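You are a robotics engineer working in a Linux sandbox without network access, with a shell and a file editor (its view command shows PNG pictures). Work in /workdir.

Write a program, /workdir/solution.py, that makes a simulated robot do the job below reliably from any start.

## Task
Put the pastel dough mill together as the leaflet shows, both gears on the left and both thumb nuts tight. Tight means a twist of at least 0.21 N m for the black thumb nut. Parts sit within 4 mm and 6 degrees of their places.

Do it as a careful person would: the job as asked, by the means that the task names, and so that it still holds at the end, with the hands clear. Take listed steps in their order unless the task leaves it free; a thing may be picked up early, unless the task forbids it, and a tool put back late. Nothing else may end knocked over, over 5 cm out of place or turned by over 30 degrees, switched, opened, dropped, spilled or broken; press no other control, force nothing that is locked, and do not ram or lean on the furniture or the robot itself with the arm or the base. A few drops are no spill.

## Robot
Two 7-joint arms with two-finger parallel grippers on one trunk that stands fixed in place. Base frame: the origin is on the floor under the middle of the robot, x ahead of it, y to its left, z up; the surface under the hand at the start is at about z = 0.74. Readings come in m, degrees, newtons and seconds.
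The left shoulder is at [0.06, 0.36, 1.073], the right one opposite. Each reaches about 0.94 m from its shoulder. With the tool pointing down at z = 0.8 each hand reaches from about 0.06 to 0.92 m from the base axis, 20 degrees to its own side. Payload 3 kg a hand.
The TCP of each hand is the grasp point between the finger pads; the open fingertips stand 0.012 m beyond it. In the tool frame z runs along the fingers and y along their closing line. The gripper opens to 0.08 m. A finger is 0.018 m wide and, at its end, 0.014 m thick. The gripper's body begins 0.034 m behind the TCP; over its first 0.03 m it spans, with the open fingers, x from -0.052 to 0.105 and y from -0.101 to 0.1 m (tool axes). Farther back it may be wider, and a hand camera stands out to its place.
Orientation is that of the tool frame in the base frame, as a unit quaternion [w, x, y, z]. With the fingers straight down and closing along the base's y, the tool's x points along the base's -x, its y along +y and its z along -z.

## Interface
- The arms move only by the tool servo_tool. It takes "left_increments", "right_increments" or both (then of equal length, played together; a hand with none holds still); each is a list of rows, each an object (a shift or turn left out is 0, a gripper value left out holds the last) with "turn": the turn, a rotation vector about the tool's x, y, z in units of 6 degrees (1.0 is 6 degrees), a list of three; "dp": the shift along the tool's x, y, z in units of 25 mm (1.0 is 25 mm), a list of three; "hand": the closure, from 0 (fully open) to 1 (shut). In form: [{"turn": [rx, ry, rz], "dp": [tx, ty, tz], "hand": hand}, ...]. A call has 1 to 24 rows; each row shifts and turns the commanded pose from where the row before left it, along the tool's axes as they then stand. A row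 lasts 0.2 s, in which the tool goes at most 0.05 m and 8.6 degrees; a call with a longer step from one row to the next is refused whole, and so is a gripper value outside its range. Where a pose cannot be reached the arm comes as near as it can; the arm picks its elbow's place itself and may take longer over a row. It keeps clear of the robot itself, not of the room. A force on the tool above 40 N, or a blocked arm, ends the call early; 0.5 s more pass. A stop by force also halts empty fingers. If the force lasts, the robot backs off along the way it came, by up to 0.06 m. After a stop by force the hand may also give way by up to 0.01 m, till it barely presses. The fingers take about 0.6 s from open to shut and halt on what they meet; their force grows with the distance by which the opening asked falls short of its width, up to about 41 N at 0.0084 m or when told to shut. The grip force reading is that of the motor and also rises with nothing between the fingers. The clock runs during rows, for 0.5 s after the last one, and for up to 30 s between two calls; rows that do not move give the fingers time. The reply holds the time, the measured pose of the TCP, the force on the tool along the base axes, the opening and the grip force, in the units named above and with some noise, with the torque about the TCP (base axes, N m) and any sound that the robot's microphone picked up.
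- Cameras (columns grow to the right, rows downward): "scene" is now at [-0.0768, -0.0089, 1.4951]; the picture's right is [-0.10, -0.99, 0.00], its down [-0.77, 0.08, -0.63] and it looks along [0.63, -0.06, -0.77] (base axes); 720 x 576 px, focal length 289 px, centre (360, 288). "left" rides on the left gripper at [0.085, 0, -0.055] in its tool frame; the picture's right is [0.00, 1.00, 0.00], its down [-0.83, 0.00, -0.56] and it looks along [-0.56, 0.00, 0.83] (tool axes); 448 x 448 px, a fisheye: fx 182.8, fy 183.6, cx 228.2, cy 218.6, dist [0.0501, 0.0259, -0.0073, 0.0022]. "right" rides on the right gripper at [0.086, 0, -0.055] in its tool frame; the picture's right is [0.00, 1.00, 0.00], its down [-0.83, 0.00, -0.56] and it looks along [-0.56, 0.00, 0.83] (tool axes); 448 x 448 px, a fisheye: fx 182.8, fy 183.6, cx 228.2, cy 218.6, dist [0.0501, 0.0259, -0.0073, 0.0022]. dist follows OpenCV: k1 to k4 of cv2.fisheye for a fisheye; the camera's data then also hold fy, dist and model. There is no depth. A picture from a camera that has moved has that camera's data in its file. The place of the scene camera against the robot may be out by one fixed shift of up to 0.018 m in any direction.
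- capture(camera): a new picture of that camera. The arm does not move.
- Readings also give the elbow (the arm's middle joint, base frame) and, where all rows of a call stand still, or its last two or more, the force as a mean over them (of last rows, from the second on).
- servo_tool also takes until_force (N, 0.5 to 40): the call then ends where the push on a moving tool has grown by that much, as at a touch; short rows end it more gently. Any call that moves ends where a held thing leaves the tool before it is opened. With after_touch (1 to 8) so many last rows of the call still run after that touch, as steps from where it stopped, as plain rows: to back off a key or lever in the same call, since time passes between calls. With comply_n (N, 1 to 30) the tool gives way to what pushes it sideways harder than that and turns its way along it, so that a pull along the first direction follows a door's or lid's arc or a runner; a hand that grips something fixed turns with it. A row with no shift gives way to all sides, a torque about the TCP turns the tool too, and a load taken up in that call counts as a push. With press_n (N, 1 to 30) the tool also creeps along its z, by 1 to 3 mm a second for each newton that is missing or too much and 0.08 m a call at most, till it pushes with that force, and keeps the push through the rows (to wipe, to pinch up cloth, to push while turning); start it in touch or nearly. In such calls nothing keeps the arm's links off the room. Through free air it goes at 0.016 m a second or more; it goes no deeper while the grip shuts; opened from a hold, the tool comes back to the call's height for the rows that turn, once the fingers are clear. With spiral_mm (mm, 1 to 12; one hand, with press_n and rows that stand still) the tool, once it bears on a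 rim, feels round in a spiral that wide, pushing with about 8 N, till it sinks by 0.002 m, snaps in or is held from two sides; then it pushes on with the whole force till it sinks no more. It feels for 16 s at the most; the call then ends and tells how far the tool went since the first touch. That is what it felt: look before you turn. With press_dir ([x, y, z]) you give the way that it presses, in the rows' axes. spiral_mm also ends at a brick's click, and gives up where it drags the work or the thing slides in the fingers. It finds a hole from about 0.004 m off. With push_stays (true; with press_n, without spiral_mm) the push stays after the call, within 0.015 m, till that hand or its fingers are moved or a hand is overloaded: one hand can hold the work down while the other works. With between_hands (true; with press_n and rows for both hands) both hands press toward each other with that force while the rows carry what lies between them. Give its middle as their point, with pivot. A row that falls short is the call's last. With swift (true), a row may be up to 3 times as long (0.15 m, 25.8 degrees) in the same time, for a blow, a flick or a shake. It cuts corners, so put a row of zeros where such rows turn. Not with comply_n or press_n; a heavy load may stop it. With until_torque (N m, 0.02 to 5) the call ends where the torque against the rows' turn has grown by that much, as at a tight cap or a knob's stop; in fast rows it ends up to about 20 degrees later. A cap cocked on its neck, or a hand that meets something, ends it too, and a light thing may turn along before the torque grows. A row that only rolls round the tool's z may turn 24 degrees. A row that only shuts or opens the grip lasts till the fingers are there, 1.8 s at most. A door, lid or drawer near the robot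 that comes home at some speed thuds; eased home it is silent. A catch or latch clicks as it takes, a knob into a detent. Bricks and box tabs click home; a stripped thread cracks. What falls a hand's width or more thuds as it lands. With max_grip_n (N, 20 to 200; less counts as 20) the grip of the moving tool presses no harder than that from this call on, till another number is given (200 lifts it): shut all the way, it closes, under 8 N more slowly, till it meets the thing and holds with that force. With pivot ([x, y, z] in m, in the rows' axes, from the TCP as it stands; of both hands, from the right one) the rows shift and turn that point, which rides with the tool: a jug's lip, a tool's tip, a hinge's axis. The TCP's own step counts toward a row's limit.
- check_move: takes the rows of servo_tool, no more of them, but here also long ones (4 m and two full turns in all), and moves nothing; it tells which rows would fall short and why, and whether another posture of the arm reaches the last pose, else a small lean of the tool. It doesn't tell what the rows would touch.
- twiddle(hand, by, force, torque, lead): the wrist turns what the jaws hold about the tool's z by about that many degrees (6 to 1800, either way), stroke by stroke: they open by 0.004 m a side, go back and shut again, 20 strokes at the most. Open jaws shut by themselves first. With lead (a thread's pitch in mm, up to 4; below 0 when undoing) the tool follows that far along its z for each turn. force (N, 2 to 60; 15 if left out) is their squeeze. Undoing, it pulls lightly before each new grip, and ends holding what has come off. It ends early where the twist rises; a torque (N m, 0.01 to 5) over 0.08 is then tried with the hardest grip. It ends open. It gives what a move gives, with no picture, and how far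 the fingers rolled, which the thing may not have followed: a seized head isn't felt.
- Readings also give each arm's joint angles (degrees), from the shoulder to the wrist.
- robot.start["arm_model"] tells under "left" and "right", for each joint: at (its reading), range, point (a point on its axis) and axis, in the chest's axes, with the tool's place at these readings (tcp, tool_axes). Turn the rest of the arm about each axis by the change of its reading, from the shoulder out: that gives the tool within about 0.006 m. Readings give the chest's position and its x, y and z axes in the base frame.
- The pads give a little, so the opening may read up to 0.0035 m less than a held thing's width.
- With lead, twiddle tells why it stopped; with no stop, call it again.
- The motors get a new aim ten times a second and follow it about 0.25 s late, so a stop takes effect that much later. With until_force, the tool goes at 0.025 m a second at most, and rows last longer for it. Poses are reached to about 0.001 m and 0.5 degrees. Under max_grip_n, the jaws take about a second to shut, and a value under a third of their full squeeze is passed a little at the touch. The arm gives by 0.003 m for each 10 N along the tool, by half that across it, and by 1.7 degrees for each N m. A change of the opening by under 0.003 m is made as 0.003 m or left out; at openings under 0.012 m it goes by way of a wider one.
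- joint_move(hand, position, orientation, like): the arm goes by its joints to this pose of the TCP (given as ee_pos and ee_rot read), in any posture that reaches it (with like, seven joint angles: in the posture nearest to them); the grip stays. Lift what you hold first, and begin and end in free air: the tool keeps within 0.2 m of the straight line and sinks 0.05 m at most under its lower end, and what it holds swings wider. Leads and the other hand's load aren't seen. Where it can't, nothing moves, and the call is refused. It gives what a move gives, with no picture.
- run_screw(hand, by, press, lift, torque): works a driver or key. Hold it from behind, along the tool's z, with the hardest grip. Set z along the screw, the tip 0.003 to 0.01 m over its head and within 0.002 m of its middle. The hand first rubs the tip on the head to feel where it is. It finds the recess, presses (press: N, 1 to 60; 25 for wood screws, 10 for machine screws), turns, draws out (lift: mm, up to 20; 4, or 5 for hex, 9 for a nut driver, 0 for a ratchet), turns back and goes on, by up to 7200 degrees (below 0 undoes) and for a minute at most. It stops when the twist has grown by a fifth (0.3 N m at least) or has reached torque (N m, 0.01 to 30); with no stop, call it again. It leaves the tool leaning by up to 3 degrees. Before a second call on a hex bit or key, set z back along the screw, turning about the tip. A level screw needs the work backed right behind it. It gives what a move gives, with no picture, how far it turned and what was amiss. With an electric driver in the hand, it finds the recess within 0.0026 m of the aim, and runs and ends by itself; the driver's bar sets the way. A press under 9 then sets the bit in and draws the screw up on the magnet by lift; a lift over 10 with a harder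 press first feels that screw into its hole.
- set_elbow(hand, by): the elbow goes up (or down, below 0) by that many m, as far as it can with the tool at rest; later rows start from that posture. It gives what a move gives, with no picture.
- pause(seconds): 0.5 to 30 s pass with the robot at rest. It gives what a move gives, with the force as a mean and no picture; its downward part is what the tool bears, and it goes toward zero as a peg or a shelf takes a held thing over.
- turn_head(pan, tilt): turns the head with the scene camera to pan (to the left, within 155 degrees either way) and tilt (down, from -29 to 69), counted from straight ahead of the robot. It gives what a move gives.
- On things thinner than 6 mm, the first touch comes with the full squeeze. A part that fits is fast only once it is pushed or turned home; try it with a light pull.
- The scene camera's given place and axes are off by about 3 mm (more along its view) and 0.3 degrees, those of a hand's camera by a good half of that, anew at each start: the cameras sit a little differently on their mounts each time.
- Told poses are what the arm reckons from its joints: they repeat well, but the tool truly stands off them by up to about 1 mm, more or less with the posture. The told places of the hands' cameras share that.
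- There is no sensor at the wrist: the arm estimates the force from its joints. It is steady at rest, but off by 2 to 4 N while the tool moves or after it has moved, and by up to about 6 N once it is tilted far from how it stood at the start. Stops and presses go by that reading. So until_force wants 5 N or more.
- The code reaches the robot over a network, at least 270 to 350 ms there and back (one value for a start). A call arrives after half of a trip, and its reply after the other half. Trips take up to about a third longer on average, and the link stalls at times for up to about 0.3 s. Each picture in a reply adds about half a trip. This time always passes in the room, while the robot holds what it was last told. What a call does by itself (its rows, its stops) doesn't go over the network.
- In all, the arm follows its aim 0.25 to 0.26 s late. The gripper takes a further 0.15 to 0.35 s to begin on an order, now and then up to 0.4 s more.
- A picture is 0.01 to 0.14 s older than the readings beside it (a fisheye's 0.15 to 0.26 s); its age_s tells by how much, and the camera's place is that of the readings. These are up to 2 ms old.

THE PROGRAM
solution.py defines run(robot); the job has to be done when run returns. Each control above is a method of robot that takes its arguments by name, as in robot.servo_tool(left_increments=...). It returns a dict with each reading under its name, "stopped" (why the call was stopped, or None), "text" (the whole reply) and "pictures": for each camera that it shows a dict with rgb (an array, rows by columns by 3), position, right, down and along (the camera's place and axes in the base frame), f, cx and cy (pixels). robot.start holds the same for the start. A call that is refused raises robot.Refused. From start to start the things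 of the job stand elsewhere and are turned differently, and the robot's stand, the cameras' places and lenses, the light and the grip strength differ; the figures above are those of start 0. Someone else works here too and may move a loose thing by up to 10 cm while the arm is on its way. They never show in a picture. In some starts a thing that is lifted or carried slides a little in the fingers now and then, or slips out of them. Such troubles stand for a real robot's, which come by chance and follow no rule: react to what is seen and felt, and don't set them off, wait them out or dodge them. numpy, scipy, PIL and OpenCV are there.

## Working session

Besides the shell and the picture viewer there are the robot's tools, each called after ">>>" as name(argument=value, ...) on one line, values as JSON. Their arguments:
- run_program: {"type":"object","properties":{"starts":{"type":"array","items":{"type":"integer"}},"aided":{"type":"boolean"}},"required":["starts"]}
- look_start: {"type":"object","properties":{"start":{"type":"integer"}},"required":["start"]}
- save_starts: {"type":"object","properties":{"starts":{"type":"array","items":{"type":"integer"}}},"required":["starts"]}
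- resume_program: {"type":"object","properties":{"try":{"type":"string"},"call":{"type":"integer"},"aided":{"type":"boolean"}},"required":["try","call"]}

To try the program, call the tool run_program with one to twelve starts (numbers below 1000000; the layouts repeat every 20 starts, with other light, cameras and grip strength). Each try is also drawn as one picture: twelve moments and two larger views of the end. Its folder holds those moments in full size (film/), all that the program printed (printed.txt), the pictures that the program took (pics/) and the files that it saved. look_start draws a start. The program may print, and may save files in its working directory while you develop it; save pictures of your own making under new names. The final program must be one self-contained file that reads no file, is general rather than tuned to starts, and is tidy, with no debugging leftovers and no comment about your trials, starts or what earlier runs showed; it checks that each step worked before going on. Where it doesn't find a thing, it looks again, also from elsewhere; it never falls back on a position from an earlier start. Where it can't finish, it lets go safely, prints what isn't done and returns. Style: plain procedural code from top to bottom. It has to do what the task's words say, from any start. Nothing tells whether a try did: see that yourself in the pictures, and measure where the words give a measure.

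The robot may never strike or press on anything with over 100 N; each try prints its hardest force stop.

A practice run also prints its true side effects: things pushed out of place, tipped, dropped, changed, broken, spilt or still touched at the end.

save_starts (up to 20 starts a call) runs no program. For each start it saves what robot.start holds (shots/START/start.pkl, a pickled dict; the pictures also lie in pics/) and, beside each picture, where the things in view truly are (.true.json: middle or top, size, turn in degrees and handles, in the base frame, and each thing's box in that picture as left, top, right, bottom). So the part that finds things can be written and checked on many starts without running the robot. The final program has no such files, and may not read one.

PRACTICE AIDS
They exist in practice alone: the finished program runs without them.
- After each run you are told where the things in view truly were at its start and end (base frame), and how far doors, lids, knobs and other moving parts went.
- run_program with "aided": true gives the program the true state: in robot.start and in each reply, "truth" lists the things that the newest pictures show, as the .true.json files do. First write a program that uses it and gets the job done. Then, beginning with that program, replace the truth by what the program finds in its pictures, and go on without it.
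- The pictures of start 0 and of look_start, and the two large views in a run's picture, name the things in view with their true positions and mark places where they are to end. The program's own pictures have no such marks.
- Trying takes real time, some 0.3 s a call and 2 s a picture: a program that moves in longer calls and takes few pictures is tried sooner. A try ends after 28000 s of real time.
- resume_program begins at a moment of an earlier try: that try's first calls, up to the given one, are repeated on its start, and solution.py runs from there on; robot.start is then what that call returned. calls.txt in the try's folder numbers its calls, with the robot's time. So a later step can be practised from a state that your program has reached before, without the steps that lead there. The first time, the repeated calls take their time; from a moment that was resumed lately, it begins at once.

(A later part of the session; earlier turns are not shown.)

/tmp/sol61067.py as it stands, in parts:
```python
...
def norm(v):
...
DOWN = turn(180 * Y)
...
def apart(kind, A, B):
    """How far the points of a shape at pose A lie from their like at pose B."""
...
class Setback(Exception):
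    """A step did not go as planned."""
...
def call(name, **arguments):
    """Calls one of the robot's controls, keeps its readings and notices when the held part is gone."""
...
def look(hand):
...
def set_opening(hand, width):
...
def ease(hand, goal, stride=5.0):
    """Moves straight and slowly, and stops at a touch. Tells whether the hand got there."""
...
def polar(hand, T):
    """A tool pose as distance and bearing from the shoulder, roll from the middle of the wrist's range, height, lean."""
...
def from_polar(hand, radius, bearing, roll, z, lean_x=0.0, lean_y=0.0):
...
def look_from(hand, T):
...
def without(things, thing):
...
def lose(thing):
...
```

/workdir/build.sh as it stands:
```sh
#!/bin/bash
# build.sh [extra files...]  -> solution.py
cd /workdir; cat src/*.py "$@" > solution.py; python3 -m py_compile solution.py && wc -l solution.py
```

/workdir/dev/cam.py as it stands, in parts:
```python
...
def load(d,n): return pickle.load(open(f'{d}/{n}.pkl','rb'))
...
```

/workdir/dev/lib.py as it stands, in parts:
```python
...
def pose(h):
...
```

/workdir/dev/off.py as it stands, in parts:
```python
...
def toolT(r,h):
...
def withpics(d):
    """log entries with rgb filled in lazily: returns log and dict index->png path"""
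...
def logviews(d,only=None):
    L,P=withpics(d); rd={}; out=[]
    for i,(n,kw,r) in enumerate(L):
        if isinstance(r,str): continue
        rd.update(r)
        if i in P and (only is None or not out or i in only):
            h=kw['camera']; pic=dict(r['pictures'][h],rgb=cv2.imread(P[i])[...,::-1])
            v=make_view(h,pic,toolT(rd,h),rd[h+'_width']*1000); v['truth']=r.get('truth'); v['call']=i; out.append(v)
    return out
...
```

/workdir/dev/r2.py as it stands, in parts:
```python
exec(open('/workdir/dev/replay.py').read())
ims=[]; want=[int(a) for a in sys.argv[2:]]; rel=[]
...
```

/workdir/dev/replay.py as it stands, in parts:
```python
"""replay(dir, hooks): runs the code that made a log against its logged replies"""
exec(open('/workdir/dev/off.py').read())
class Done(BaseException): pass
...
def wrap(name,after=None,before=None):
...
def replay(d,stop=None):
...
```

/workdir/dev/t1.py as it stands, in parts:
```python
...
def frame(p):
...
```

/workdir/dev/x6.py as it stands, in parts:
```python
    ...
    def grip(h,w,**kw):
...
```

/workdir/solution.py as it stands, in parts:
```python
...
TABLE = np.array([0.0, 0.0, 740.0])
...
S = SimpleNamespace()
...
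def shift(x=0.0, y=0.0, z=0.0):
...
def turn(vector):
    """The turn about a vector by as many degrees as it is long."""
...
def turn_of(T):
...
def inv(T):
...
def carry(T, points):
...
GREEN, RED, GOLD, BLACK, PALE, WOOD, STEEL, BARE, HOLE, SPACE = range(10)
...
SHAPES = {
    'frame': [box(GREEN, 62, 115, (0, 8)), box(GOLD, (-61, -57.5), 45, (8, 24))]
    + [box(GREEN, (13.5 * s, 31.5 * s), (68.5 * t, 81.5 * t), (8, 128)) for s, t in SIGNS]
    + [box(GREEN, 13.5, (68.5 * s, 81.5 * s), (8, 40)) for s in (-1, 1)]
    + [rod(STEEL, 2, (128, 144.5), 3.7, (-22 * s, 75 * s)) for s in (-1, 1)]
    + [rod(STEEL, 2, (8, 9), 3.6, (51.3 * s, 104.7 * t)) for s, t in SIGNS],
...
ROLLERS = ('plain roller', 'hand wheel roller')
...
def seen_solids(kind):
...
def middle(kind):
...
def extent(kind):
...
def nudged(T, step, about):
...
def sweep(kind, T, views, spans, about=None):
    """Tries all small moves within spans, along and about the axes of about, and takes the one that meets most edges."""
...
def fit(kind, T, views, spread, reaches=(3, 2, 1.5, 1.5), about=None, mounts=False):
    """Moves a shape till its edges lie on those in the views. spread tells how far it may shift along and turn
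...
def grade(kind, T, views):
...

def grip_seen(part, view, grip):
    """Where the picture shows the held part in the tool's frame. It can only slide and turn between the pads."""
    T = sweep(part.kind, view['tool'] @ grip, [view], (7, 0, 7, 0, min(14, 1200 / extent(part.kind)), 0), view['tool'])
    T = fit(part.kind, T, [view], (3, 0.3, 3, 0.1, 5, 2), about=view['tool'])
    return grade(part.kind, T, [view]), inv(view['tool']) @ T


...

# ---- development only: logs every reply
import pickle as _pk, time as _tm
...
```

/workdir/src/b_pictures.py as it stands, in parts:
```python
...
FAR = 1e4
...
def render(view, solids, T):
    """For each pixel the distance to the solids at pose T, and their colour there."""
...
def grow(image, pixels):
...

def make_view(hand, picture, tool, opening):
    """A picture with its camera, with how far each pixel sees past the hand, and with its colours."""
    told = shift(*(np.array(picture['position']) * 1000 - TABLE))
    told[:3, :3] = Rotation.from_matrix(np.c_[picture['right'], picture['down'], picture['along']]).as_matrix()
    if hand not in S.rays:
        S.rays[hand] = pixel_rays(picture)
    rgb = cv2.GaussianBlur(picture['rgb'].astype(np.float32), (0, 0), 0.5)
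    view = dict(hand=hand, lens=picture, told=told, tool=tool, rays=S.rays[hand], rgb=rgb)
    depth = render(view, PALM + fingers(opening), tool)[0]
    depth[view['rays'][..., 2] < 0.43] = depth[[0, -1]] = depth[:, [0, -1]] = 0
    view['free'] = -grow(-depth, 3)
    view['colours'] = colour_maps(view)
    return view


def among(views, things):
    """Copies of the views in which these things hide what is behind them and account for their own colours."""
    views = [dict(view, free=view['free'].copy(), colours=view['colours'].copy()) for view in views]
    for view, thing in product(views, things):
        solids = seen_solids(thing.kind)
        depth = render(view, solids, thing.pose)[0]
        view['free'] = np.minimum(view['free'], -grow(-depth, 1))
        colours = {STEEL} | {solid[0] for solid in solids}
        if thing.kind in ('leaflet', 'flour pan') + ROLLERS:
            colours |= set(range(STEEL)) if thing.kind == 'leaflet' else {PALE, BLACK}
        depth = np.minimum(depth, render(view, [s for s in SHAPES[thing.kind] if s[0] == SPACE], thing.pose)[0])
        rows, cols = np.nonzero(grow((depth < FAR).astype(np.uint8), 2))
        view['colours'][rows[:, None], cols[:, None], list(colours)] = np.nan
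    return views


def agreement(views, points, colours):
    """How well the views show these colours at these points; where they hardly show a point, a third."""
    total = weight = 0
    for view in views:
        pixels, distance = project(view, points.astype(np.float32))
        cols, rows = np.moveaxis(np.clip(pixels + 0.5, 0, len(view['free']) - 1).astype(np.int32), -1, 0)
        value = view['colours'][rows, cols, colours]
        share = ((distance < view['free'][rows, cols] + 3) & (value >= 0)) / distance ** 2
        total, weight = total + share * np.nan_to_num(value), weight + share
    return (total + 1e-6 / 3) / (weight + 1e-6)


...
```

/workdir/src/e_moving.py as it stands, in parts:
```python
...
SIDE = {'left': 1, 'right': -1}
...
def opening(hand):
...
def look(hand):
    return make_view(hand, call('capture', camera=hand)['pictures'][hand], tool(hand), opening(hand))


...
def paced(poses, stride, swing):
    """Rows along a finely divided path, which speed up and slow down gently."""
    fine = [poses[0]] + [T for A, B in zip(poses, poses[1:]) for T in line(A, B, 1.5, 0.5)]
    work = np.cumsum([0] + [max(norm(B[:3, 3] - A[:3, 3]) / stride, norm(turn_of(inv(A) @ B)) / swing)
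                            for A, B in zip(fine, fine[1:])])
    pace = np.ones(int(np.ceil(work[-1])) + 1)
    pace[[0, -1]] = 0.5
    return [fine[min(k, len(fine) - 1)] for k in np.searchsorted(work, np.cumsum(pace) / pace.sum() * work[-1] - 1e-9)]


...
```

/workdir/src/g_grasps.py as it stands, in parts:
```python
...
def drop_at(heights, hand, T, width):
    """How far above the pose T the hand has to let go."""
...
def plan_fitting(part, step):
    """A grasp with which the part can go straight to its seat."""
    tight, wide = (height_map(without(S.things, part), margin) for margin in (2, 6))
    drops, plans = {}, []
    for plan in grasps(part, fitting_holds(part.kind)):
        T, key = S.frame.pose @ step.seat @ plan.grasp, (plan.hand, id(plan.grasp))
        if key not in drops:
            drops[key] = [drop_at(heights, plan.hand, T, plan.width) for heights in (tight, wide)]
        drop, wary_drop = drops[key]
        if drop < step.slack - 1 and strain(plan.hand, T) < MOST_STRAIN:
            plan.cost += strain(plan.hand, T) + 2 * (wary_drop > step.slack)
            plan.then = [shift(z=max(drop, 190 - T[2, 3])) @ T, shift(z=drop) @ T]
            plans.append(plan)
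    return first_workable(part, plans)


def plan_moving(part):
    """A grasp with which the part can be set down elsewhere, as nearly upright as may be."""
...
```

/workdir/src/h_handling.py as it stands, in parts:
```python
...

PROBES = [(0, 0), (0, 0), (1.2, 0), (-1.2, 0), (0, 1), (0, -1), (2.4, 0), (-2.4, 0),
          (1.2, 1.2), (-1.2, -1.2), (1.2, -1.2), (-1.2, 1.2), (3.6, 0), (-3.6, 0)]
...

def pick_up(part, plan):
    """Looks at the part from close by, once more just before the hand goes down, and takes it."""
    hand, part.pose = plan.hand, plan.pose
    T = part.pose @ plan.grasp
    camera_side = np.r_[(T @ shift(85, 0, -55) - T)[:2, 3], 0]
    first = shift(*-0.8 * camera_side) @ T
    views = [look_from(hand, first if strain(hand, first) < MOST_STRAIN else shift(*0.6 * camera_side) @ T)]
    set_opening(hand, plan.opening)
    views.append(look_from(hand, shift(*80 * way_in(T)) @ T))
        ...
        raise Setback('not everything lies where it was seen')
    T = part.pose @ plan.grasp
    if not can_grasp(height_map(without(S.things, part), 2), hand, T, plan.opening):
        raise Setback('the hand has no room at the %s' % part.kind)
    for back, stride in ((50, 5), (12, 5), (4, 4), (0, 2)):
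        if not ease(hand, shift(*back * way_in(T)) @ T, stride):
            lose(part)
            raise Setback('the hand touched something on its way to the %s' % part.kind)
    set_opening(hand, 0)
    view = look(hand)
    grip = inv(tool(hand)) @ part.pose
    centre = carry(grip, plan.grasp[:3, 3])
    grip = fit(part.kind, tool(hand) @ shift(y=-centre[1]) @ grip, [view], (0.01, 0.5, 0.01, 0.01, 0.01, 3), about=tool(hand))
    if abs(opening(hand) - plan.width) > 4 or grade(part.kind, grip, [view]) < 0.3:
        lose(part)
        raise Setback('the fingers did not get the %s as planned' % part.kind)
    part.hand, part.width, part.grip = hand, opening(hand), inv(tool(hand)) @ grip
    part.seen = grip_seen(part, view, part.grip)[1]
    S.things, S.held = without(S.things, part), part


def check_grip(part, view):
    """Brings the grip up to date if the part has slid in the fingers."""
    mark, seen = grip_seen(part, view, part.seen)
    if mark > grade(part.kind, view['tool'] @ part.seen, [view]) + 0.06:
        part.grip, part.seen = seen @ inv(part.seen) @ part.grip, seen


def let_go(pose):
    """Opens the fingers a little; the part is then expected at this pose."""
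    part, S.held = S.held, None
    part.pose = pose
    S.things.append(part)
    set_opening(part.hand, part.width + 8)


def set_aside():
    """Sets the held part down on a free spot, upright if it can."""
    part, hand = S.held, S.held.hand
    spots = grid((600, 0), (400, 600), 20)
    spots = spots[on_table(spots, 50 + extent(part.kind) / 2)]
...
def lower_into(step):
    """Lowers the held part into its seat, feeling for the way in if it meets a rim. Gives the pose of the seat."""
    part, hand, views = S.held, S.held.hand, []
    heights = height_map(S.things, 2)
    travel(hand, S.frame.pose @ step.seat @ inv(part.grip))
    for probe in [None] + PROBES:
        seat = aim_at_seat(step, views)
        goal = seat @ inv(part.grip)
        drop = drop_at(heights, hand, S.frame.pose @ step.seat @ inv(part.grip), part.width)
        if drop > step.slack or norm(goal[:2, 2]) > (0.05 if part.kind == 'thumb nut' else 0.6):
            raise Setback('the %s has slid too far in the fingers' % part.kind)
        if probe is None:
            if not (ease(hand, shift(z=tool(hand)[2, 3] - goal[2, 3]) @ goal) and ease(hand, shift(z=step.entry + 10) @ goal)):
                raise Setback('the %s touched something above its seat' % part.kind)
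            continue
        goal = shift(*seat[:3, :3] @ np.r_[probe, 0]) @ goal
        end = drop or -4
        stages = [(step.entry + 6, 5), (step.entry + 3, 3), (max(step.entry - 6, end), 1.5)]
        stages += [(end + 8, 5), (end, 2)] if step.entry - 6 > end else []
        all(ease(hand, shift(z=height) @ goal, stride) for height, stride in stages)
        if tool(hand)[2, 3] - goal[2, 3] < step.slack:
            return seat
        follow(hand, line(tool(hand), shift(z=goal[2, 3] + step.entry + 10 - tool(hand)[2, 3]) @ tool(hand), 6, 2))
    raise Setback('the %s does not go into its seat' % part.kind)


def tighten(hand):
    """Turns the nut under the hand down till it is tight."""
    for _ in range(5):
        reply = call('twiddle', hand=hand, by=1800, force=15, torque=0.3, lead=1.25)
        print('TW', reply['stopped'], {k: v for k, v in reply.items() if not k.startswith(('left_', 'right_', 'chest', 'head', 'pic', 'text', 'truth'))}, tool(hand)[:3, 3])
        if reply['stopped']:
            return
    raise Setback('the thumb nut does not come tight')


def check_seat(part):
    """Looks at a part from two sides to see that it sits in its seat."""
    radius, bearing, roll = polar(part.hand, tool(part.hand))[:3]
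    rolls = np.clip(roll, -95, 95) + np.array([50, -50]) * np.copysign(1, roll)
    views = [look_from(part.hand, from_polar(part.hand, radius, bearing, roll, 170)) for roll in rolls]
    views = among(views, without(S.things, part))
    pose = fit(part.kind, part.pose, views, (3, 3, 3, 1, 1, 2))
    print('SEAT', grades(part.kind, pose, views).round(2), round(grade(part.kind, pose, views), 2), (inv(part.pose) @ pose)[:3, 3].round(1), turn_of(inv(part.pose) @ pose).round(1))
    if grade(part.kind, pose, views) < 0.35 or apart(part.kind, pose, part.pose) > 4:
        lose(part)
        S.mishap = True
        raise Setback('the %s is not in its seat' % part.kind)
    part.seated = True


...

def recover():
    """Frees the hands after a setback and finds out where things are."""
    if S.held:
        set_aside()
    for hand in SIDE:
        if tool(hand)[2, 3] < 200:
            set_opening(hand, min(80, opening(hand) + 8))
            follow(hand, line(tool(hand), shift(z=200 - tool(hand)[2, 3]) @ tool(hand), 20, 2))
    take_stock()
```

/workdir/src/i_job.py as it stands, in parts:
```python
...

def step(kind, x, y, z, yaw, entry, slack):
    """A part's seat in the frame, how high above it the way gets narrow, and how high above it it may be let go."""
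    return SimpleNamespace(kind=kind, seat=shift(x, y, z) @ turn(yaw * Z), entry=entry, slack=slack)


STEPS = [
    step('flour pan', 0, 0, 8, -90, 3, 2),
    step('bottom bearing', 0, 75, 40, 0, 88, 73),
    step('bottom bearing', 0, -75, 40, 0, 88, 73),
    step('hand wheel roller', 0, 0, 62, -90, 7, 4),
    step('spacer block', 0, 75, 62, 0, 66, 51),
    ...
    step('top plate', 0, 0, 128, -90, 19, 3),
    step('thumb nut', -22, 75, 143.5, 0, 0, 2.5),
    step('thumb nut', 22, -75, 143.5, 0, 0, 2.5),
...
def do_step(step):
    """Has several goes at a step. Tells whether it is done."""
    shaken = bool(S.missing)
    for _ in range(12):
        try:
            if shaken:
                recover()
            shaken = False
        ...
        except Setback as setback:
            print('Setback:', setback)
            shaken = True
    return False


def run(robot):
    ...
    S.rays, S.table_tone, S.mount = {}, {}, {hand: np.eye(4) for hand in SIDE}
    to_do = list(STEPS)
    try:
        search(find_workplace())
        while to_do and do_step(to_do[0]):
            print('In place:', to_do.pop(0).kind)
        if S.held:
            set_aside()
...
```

View /workdir/viz/a.png

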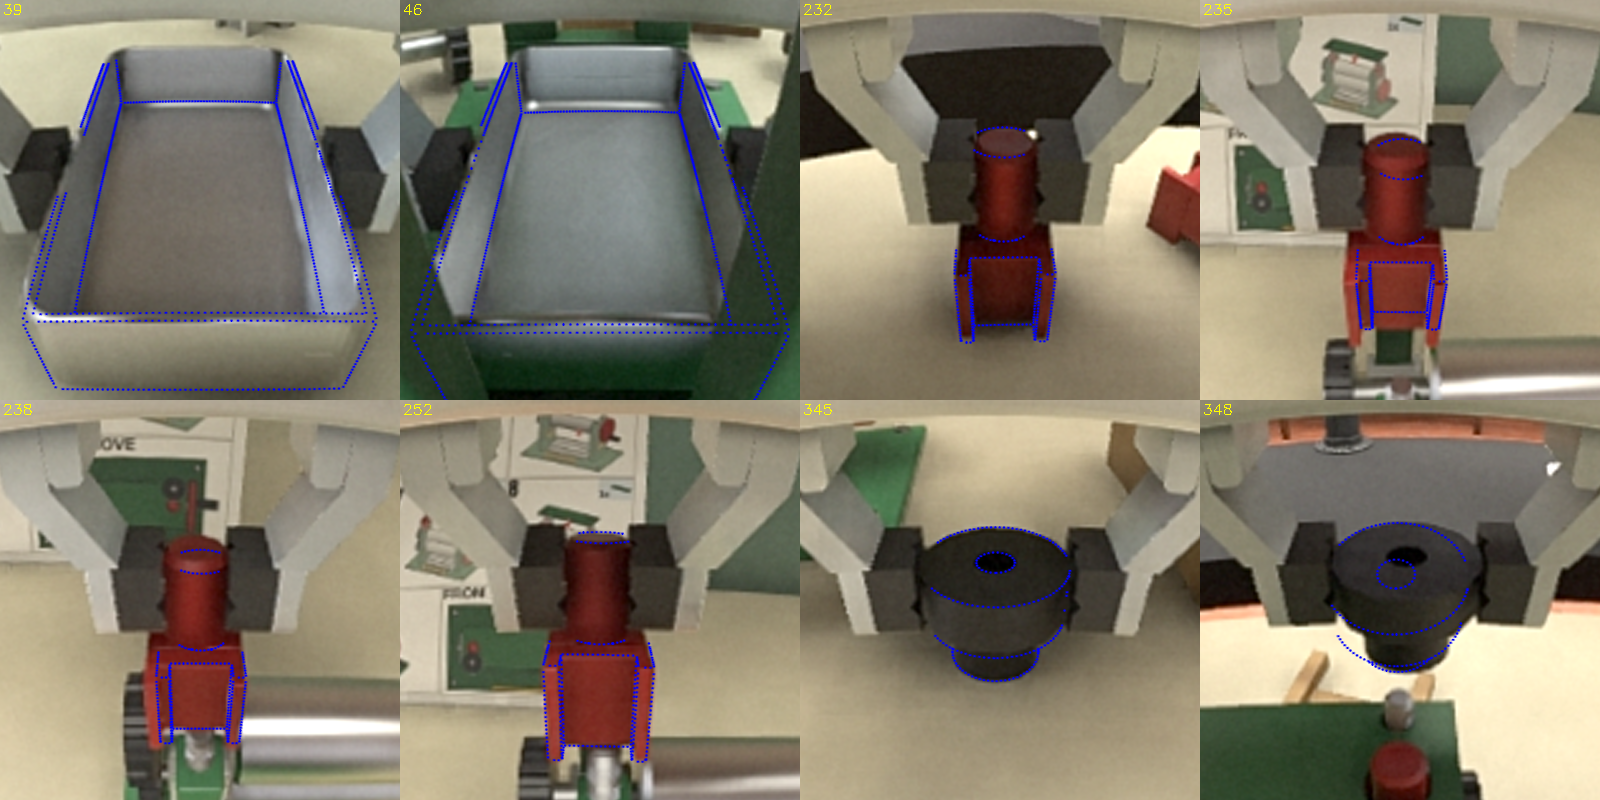

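```bash
cd /workdir && cat > dev/collect.py <<'EOF'
"""replays a run with its own code and saves in-hand samples"""
import sys
exec(open('/workdir/dev/replay.py').read())
d=sys.argv[1]; src=open(d+'/solution.py').read().split('# ---- development only')[0]; exec(src)
out=[]
def a(r,part,view,*rest):
    first=S.held is None
    out.append(dict(i=R.i,kind=part.kind,first=first,grip=part.grip.copy(),pose=part.pose.copy(),hand=view['hand'],told=view['told'],tool=view['tool'],lens=view['lens'],w=opening(view['hand']),things=[SimpleNamespace(kind=t.kind,pose=t.pose.copy()) for t in S.things if t is not part]))
wrap('grip_seen',a)
import io,contextlib
with contextlib.redirect_stdout(io.StringIO()): replay(d)
pickle.dump((out,S.mount,S.table_tone,R.start),open(d+'/inhand.pkl','wb')); print(d,len(out),R.i,len(R.L))
EOF
python3 dev/collect.py runs/011_start22 & python3 dev/collect.py runs/011_start24; wait
python3 - <<'EOF'
def sub(p,a,b):
    s=open(p).read(); assert a in s,(p,a); open(p,'w').write(s.replace(a,b))
sub('/workdir/src/b_pictures.py','''def make_view(hand, picture, tool, opening):
    """A picture with its camera, with how far each pixel sees past the hand, and with its colours."""
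    told = shift(*(np.array(picture['position']) * 1000 - TABLE))
    told[:3, :3] = Rotation.from_matrix(np.c_[picture['right'], picture['down'], picture['along']]).as_matrix()
''','''def told_pose(picture):
    T = shift(*(np.array(picture['position']) * 1000 - TABLE))
    T[:3, :3] = Rotation.from_matrix(np.c_[picture['right'], picture['down'], picture['along']]).as_matrix()
    return T


def make_view(hand, picture, opening):
    """A picture with its camera and its hand, with how far each pixel sees past the hand, and with its colours."""
    told = told_pose(picture)
    tool = told @ S.camera_to_tool[hand]
''')
s=open('/workdir/src/b_pictures.py').read()
a=s.index('def among'); b=s.index('def agreement')
s=s[:a]+'''def among(views, things):
    """Copies of the views in which these things hide what is behind them and account for their own colours."""
    views = [dict(view, free=view['free'].copy(), colours=view['colours'].copy()) for view in views]
    for view, thing in product(views, things):
        depth, colours = render(view, seen_solids(thing.kind), thing.pose)
        view['free'] = np.minimum(view['free'], -grow(-depth, 1))
        for colour in np.unique(colours[depth < FAR]):
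            view['colours'][grow((colours == colour).astype(np.uint8), 2) > 0, colour] = np.nan
        depth = np.minimum(depth, render(view, [s for s in SHAPES[thing.kind] if s[0] == SPACE], thing.pose)[0])
        rows, cols = np.nonzero(grow((depth < FAR).astype(np.uint8), 2))
        shiny = (PALE, BLACK) * (thing.kind in ('flour pan',) + ROLLERS)
        view['colours'][rows[:, None], cols[:, None], range(BARE) if thing.kind == 'leaflet' else (STEEL,) + shiny] = np.nan
    return views


'''+s[b:]
open('/workdir/src/b_pictures.py','w').write(s)
sub('/workdir/src/e_moving.py',"['pictures'][hand], tool(hand), opening(hand))","['pictures'][hand], opening(hand))")
sub('/workdir/src/e_moving.py','''    return [fine[min(k, len(fine) - 1)] for k in np.searchsorted(work, np.cumsum(pace) / pace.sum() * work[-1] - 1e-9)]''',
'''    marks = np.searchsorted(work, np.cumsum(pace) / pace.sum() * work[-1] - 1e-9)
    return [fine[min(k, len(fine) - 1)] for k in marks] + [fine[-1]] * 3''')
sub('/workdir/src/e_moving.py',"which speed up and slow down gently.","which speed up and slow down gently and let the arm come to rest.")
sub('/workdir/src/i_job.py',"    to_do = list(STEPS)\n","    S.camera_to_tool = {hand: inv(told_pose(robot.start['pictures'][hand])) @ tool(hand) for hand in SIDE}\n    to_do = list(STEPS)\n")
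sub('/workdir/dev/off.py',"v=make_view(h,pic,toolT(rd,h),rd[h+'_width']*1000)","v=make_view(h,pic,rd[h+'_width']*1000)")
sub('/workdir/dev/off.py',"    L,P=withpics(d); rd={}; out=[]\n","    L,P=withpics(d); rd={}; out=[]; S.camera_to_tool={h:inv(told_pose(L[0][2]['pictures'][h]))@toolT(L[0][2],h) for h in SIDE}\n")
EOF
cat > dev/t9.py <<'EOF'
exec(open('/workdir/dev/off.py').read())
def six(T): return np.r_[T[:3,3],turn_of(T)].round(1)
def grip_seen(kind,view,grip):
    T=view['tool']@grip
    c=carry(grip,middle(kind)) if extent(kind)<100 else np.zeros(3)
    sight=np.array([85,0,-55])-c
    about=view['tool']@shift(*c)@turn(np.degrees(np.arctan2(-sight[2],sight[0]))*Y)
    out=[]
    for d in (0,-4,4,-8,8,-12,12):
        A=sweep(kind,nudged(T,np.array([d,0,0,0,0,0.]),about),[view],(0,0,11,0,min(21,1500/extent(kind)),0),about)
        A=fit(kind,A,[view],(1,0.3,3,0.1,5,2),about=about)
        out.append((grade(kind,A,[view]),A))
    A=fit(kind,T,[view],(0.05,0.3,0.2,0.1,0.2,1),(1.5,1.5),about=about)
    return (grade(kind,A,[view]),A),sorted(out,key=lambda o:-o[0])
ims=[]
for d in sys.argv[1:]:
    out,S.mount,S.table_tone,st=pickle.load(open(d+'/inhand.pkl','rb')); S.rays={}
    S.camera_to_tool={h:inv(told_pose(st['pictures'][h]))@toolT(st,h) for h in SIDE}
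    for o in out:
        v=among([make_view(o['hand'],o['lens'],o['w'])],o['things'])[0]
        if o['first']: g=inv(v['tool'])@o['tool']@o['grip']; print()
        k=o['kind']; c=shift(*carry(g,middle(k))); t0=time.time()
        stay,best=grip_seen(k,v,g)
        f=lambda m:'%.2f %s'%(m[0],six(inv(c)@inv(v['tool'])@m[1]@inv(g)@c)[[0,2,4]])
        print(o['i'],k[:8],'stay',f(stay),'| best',f(best[0]),'' if best[0][0]-stay[0]<0.04 else '**',end='\n')
EOF
python3 dev/t9.py runs/011_start24 | grep -v '^$' | awk '{printf "%-78s%s",$0,(NR%2?"":"\n")}'
```

```text
runs/011_start24 52 441 442
runs/011_start22 66 567 568
39 flour pa stay 0.52 [-0.1 -0.1 -0.1] | best 0.55 [-1.2 -0.9 -0.8]           42 flour pa stay 0.53 [-0.  -0.1 -0. ] | best 0.58 [-1.8 -1.3 -1.8] **        
46 flour pa stay 0.52 [-0.  -0.1  0. ] | best 0.57 [-1.6 -0.8 -0.7] **        66 bottom b stay 0.65 [-0.2 -0.3  0. ] | best 0.67 [-0.1 -0.6 -0.3]           
69 bottom b stay 0.77 [-0.2 -0.2 -0. ] | best 0.79 [-0.7 -0.2  1.4]           72 bottom b stay 0.77 [-0.1 -0.2 -0. ] | best 0.77 [-0.5 -0.1  1.9]           
94 bottom b stay 0.75 [-0.2 -0.2  0. ] | best 0.76 [ 0.1 -0.5  0.2]           96 bottom b stay 0.71 [-0.2 -0.3 -0. ] | best 0.71 [-0.2 -0.4 -0.3]           
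99 bottom b stay 0.70 [-0.2 -0.3  0. ] | best 0.70 [-0.1 -0.5  0.1]           121 hand whe stay 0.55 [-0.1 -0.1  0.1] | best 0.63 [-0.  -0.6  0.2] **       
124 hand whe stay 0.59 [-0.1 -0.2  0. ] | best 0.68 [-0.  -0.5  0.3] **       127 hand whe stay 0.60 [-0.1 -0.2 -0. ] | best 0.72 [-0.2 -0.8  0.1] **       
149 spacer b stay 0.73 [-0.1 -0.1 -0.1] | best 0.74 [ 0.4 -0.6 -0.5]          151 spacer b stay 0.78 [-0.1 -0.1 -0.1] | best 0.78 [-0.9  0.4  1.4]          
154 spacer b stay 0.77 [-0.  -0.1 -0. ] | best 0.78 [ 0.5 -0.5 -0.1]          176 spacer b stay 0.68 [-0. -0.  0.] | best 0.70 [ 0.3 -0.2  1.1]             
179 spacer b stay 0.74 [-0. -0. -0.] | best 0.74 [ 0.  -0.1  0.7]             182 spacer b stay 0.74 [-0. -0. -0.] | best 0.74 [ 0.3 -0.2  0.9]             
205 plain ro stay 0.50 [-0.2 -0.3 -0.4] | best 0.51 [-0.2 -0.5 -1.3]          207 plain ro stay 0.45 [-0.2 -0.2 -0.3] | best 0.45 [-0.2 -0.4 -1.3]          
210 plain ro stay 0.39 [-0.2 -0.3 -0.4] | best 0.42 [-0.3 -0.5 -1.4]          232 top bear stay 0.72 [-0.1 -0.1  0. ] | best 0.73 [-1.5  1.4  4. ]          
235 top bear stay 0.74 [ 0.  0. -0.] | best 0.76 [ 1.5 -2.7 -0.9]             238 top bear stay 0.74 [ 0.1  0.1 -0. ] | best 0.76 [ 1.6 -3.  -1.6]          
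242 top bear stay 0.70 [0.  0.  0.1] | best 0.76 [-0.2  0.3  6.7] **          245 top bear stay 0.68 [-0.  -0.1  0.1] | best 0.77 [ 2.1 -2.4  4.8] **       
249 top bear stay 0.52 [-0.  -0.1  0. ] | best 0.78 [ 2.8 -2.5 11.2] **       252 top bear stay 0.38 [0. 0. 0.] | best 0.75 [ 3.1 -2.  17.6] **             
255 top bear stay 0.34 [ 0.1  0.1 -0. ] | best 0.77 [ 3.8 -2.  24. ] **       258 top bear stay 0.33 [ 0.  0. -0.] | best 0.75 [ 4.1 -2.2 23.9] **          
261 top bear stay 0.30 [ 0.   0.1 -0. ] | best 0.54 [ 1.2  0.7 20.9] **       264 top bear stay 0.24 [ 0.1  0.1 -0. ] | best 0.45 [-0.1  1.4 20.2] **       
269 top bear stay -0.02 [ 0.1  0.1 -0. ] | best 0.32 [ 1.9 -8.7 -5.9] **      291 top bear stay 0.75 [ 0.   0.  -0.1] | best 0.77 [ 0.2 -0.  -1.9]          
293 top bear stay 0.75 [-0. -0.  0.] | best 0.75 [-0.1 -0.   0.9]             296 top bear stay 0.75 [-0.1 -0.1  0. ] | best 0.73 [0.6 1.3 9.3]             
318 top plat stay 0.72 [-0.  -0.2 -0.1] | best 0.84 [ 0.3 -0.5 -0. ] **       320 top plat stay 0.73 [-0.  -0.2 -0.1] | best 0.84 [ 0.3 -0.5 -0.1] **       
323 top plat stay 0.73 [-0.  -0.2 -0.1] | best 0.84 [ 0.3 -0.5 -0.1] **       345 thumb nu stay 0.68 [ 0.1  0.1 -0.1] | best 0.71 [-0.5  0.5 -1. ]          
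348 thumb nu stay 0.57 [ 0.   0.1 -0.1] | best 0.60 [-0.5  0.4 -1.2]          368 thumb nu stay 0.65 [-0.  -0.  -0.1] | best 0.67 [-0.8  0.4 -1. ]          
370 thumb nu stay 0.70 [-0.  -0.  -0.1] | best 0.74 [-0.6  0.3 -0.9] **       373 thumb nu stay 0.69 [-0.  -0.  -0.1] | best 0.72 [-0.2  0.  -0.9]          
398 thumb nu stay 0.50 [0.1 0.2 0. ] | best 0.67 [-0.8  1.5 -0.3] **          400 thumb nu stay 0.46 [0.2 0.2 0. ] | best 0.56 [-2.3  2.3 -1.4] **          
403 thumb nu stay 0.44 [0.2 0.2 0. ] | best 0.52 [-0.6  1.2 -0.5] **          408 thumb nu stay 0.34 [ 0.1  0.1 -0. ] | best 0.52 [-1.7  2.6 -1.2] **       
413 thumb nu stay 0.23 [ 0.1  0.1 -0. ] | best 0.50 [-1.8  3.9 -1.1] **       418 thumb nu stay 0.23 [ 0.1  0.1 -0. ] | best 0.49 [-1.4  3.6 -1.3] **       
423 thumb nu stay 0.24 [0.1 0.1 0. ] | best 0.53 [-1.4  3.6 -1.4] **          428 thumb nu stay 0.14 [-0. -0.  0.] | best 0.50 [-1.   5.7 -0.8] **          
```

```bash
cd /workdir && python3 - <<'EOF'
def sub(p,a,b):
    s=open(p).read(); assert a in s,(p,a); open(p,'w').write(s.replace(a,b))
def between(p,a,b,new):
    s=open(p).read(); i=s.index(a); j=s.index(b,i) if b else len(s); open(p,'w').write(s[:i]+new+s[j:])
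H='src/h_handling.py'
between(H,'def grip_seen','def pick_up','')
between(H,"    set_opening(hand, 0)\n",'def let_go','''    set_opening(hand, 0)
    views = among([look(hand)], without(S.things, part))
    T = views[0]['tool']
    centred = T @ shift(y=-carry(inv(T) @ part.pose, plan.grasp[:3, 3])[1]) @ inv(T) @ part.pose
    pose = fit(part.kind, centred, views, (0.01, 0.5, 0.3, 0.01, 0.01, 3), about=T)
    if abs(opening(hand) - plan.width) > 4 or grade(part.kind, pose, views) < 0.25:
        lose(part)
        raise Setback('the fingers did not get the %s as planned' % part.kind)
    part.hand, part.width, part.grip = hand, opening(hand), inv(T) @ pose
    S.things, S.held = without(S.things, part), part


def check_grip(view):
    """Brings the grip up to date if the held part has slid or turned between the pads."""
    part, views = S.held, among([view], S.things)
    pose = view['tool'] @ part.grip
    centre = carry(part.grip, middle(part.kind)) * (extent(part.kind) < 100)
    sight = inv(S.camera_to_tool[part.hand])[:3, 3] - centre
    about = view['tool'] @ shift(*centre) @ turn(np.degrees(np.arctan2(-sight[2], sight[0])) * Y)
    unmoved = grade(part.kind, fit(part.kind, pose, views, (0.05, 0.3, 0.1, 0.1, 0.1, 1), (1.5, 1.5), about), views)
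    found = []
    for nearer in range(-12, 13, 3):
        T = nudged(pose, np.r_[nearer, np.zeros(5)], about)
        T = sweep(part.kind, T, views, (0, 0, 11, 0, min(21, 1500 / extent(part.kind)), 0), about)
        T = fit(part.kind, T, views, (1, 0.3, 3, 0.1, 5, 2), about=about)
        found.append((grade(part.kind, T, views) - 0.005 * apart(part.kind, T, pose), T))
    mark, T = max(found, key=lambda match: match[0])
    if mark > unmoved + 0.07:
        part.grip = inv(view['tool']) @ T


''')
sub(H,"    check_grip(part, view)\n","    check_grip(view)\n")
sub(H,'''        if drop > step.slack or norm(goal[:2, 2]) > (0.05 if part.kind == 'thumb nut' else 0.6):
''','''        askew = norm(part.grip[:2, 2]) > 0.06 or norm(part.grip[:2, 3]) > 2.5 or part.grip[2, 3] > 29
        if drop > step.slack or (askew and part.kind == 'thumb nut'):
''')
sub(H,"(max(step.entry - 6, end), 1.5)]","(max(step.entry - 6, end), 1)]")
between(H,'def tighten','def check_seat','''def tighten(nut, seat):
    """Turns a nut down on its stud till it is tight, taking it afresh after each spell of turning."""
    hand = nut.hand
    for _ in range(6):
        tight = call('twiddle', hand=hand, by=1800, force=15, torque=NUT_TORQUE, lead=1.25)['stopped']
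        radius, bearing, roll = polar(hand, shift(*seat[:3, 3]) @ shift(*-tool(hand)[:3, 3]) @ tool(hand))[:3]
        ease(hand, from_polar(hand, radius, bearing, roll, 164))
        views = among([look(hand)], without(S.things, nut))
        pose = sweep(nut.kind, seat @ shift(z=3.5), views, (0, 0, 7, 0, 0, 0))
        nut.pose = fit(nut.kind, pose, views, (0.05, 0.05, 3, 0.1, 0.1, 0.1))
        if grade(nut.kind, nut.pose, views) < 0.3:
            lose(nut)
            S.mishap = True
            raise Setback('the thumb nut has left its stud')
        if 'torque asked for' in (tight or ''):
            return
    raise Setback('the thumb nut does not come tight')


''')
between(H,'def check_seat','def recover','''def check_seat(part, seat):
    """Looks at a part from two sides to see that it sits in its seat."""
    radius, bearing, roll = polar(part.hand, tool(part.hand))[:3]
    rolls = np.clip(roll, -95, 95) + np.array([50, -50]) * np.copysign(1, roll)
    views = [look_from(part.hand, from_polar(part.hand, radius, bearing, roll, 170)) for roll in rolls]
    views = among(views, without(S.things, part))
    pose = fit(part.kind, seat, views, (3, 3, 3, 1, 1, 2))
    if grade(part.kind, pose, views) < 0.42 or apart(part.kind, pose, seat) > 4:
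        lose(part)
        S.mishap = True
        raise Setback('the %s is not in its seat' % part.kind)
    part.pose, part.seated = seat, True


def fit_part(step):
    """One go at a step. Tells whether it is done; if not, the part has been set down in a better way."""
    seat = S.frame.pose @ step.seat
    parts = [thing for thing in S.things if thing.kind == step.kind and not thing.seated]
    parts.sort(key=lambda part: norm(part.pose[:3, 3] - seat[:3, 3]))
    for part in parts:
        if apart(part.kind, part.pose, seat @ shift(z=step.thread / 2)) < 4 + step.thread / 2:
            part.hand = min(SIDE, key=lambda hand: abs(polar(hand, seat @ DOWN)[0] - 540))
            above = from_polar(part.hand, *polar(part.hand, seat @ DOWN)[:2], 0, 164)
            look_from(part.hand, above)
            set_opening(part.hand, 48)
            if step.thread and not ease(part.hand, above):
                raise Setback('the hand touched something on its way to the thumb nut')
        else:
            plan = plan_fitting(part, step)
            if not plan:
                continue
            pick_up(part, plan)
            seat = lower_into(step)
            let_go(seat @ shift(z=step.thread))
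        if step.thread:
            tighten(part, seat)
        check_seat(part, S.frame.pose @ step.seat)
        return True
    for part in parts:
        plan = plan_moving(part)
        if plan:
            pick_up(part, plan)
            set_aside()
            return False
    for part in parts:
        lose(part)
    raise Setback('no %s can be got hold of' % step.kind)


''')
sub(H,"PROBES = [","NUT_TORQUE = 0.3\nPROBES = [")
sub(H,"        goal = seat @ inv(part.grip)\n","        goal = seat @ shift(z=step.thread) @ inv(part.grip)\n")
sub(H,"drop_at(heights, hand, S.frame.pose @ step.seat @ inv(part.grip), part.width)","drop_at(heights, hand, S.frame.pose @ step.seat @ inv(seat) @ goal, part.width)")
sub('src/g_grasps.py',"T, key = S.frame.pose @ step.seat @ plan.grasp,","T, key = S.frame.pose @ step.seat @ shift(z=step.thread) @ plan.grasp,")
J='src/i_job.py'
between(J,'def step(','STEPS','''def step(kind, x, y, z, yaw, entry, slack, thread=0.0):
    """A part's seat in the frame, how high above it the way gets narrow, how high above it the part may be let go,
    and how far it has to be screwed down."""
    return SimpleNamespace(kind=kind, seat=shift(x, y, z) @ turn(yaw * Z), entry=entry, slack=slack, thread=thread)


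''')
sub(J,"143.5, 0, 0, 2.5)","136, 0, 0, 3.5, 7.5)")
sub(J,"            print('In place:', to_do.pop(0).kind)\n","            to_do.pop(0)\n")
sub(J,"print('Setback:', setback)\n            shaken","print('%.0f s: %s' % (S.read['clock'], setback))\n            shaken")
EOF
./build.sh dev/log.py; python3 dev/calls.py runs/011_start22 0 600 | grep -v "^[0-9]* captu" | awk '$1>=228 && $1<=262' | cut -c1-170
```

```text
1389 solution.py
228 servo r 8 g 428.2 [332.8 303.   48.6] yaw4.4 ln0.2 w41.3 [0.6, 0.5, -2.0]  
229 servo r 2 g 429.4 [332.3 304.   40.7] yaw4.4 ln0.3 w41.3 [-0.2, 1.1, -1.2]  
230 servo r 2 g 430.7 [332.3 303.6  36.6] yaw4.4 ln0.3 w41.3 [-0.2, 2.0, -1.4]  
231 servo r 1  432.2 [332.3 303.6  36.5] yaw4.4 ln0.3 w21.0 [-0.2, 2.1, -1.4]  
233 servo r 24  438.5 [507.4 -64.6 197.5] yaw0.3 ln0.4 w21.0 [0.7, 0.8, -0.9]  
234 servo r 1  439.6 [507.5 -75.3 197.2] yaw0.3 ln0.4 w21.0 [-1.5, 1.8, -0.7]  
236 servo r 1 g 441.3 [508.8 -74.8 197.6] yaw-0.2 ln0.5 w21.0 [-1.4, 1.5, -1.0]  
237 servo r 5 g 443.2 [508.6 -74.5 174.4] yaw0.3 ln0.5 w21.0 [0.3, 0.9, -1.8]  
239 servo r 2 g 445.1 [507.7 -74.4 170.6] yaw-0.1 ln3.5 w21.0 [0.7, -0.9, -1.1]  
240 servo r 2 g 446.4 [507.9 -74.7 167.4] yaw-0.1 ln3.8 w21.0 [-0.5, -0.1, -0.9]  
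241 servo r 7 g 448.8 [507.8 -75.2 163.4] yaw-0.1 ln3.9 w21.0 [-0.8, -0.2, 0.1] ght hand): the force on the tool changed by as much as  
242 servo r 2  450.1 [507.7 -74.8 173.6] yaw-0.1 ln3.8 w21.0 [0.5, 1.3, -2.3]  
244 servo r 1 g 451.8 [508.  -74.9 171. ] yaw-0.1 ln3.8 w21.0 [0.6, 1.9, -1.2]  
245 servo r 2 g 453.1 [508.  -73.9 167.2] yaw-0.1 ln3.9 w21.0 [0.9, 1.3, -0.5]  
246 servo r 6 g 455.3 [508.  -74.7 163.4] yaw-0.1 ln3.5 w21.0 [0.3, -0.4, -1.5] ght hand): the force on the tool changed by as much as  
247 servo r 2  456.6 [507.7 -74.7 174.3] yaw-0.1 ln3.5 w21.0 [0.0, 0.6, -4.0]  
249 servo r 1 g 458.3 [508.8 -74.7 171. ] yaw-0.2 ln3.9 w21.0 [-0.2, 1.8, -2.1]  
250 servo r 2 g 459.6 [509.1 -74.7 167. ] yaw-0.1 ln3.9 w21.0 [0.2, 1.7, -2.2]  
251 servo r 6 g 461.7 [510.6 -74.1 159.9] yaw0.1 ln3.3 w21.0 [2.7, 1.4, 0.2]  
252 servo r 8 g 464.2 [509.7 -74.7 132.3] yaw0.1 ln3.0 w21.0 [4.5, 0.4, -1.4] ght hand): the force on the tool changed by as much as  
253 servo r 1  466.4 [509.7 -74.8 132. ] yaw0.1 ln2.9 w29.0 [0.8, 0.7, -1.0]  
254 servo r 9  469.1 [509.6 -74.5 172.9] yaw-50.1 ln0.6 w29.0 [-0.6, 1.7, -0.8]  
256 servo r 14  473.4 [509.1 -74.9 172. ] yaw50.3 ln0.5 w29.0 [0.3, 1.2, -1.6]  
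258 check r 6  473.4 [509.1 -74.9 172. ] yaw50.3 ln0.5 w29.0 [0.3, 1.2, -1.6]  every row is in reach
259 servo r 5  478.3 [ 538.3 -176.3  104.9] yaw69.6 ln0.2 w29.0 [-1.4, 0.6, -1.7]  
261 servo r 1  480.3 [ 538.3 -175.9  104.9] yaw69.6 ln0.1 w60.0 [-1.2, 0.3, -1.7]  
262 servo r 3  481.8 [ 515.1 -241.6  119. ] yaw69.5 ln0.5 w60.0 [-0.7, 2.1, -2.7]  
```

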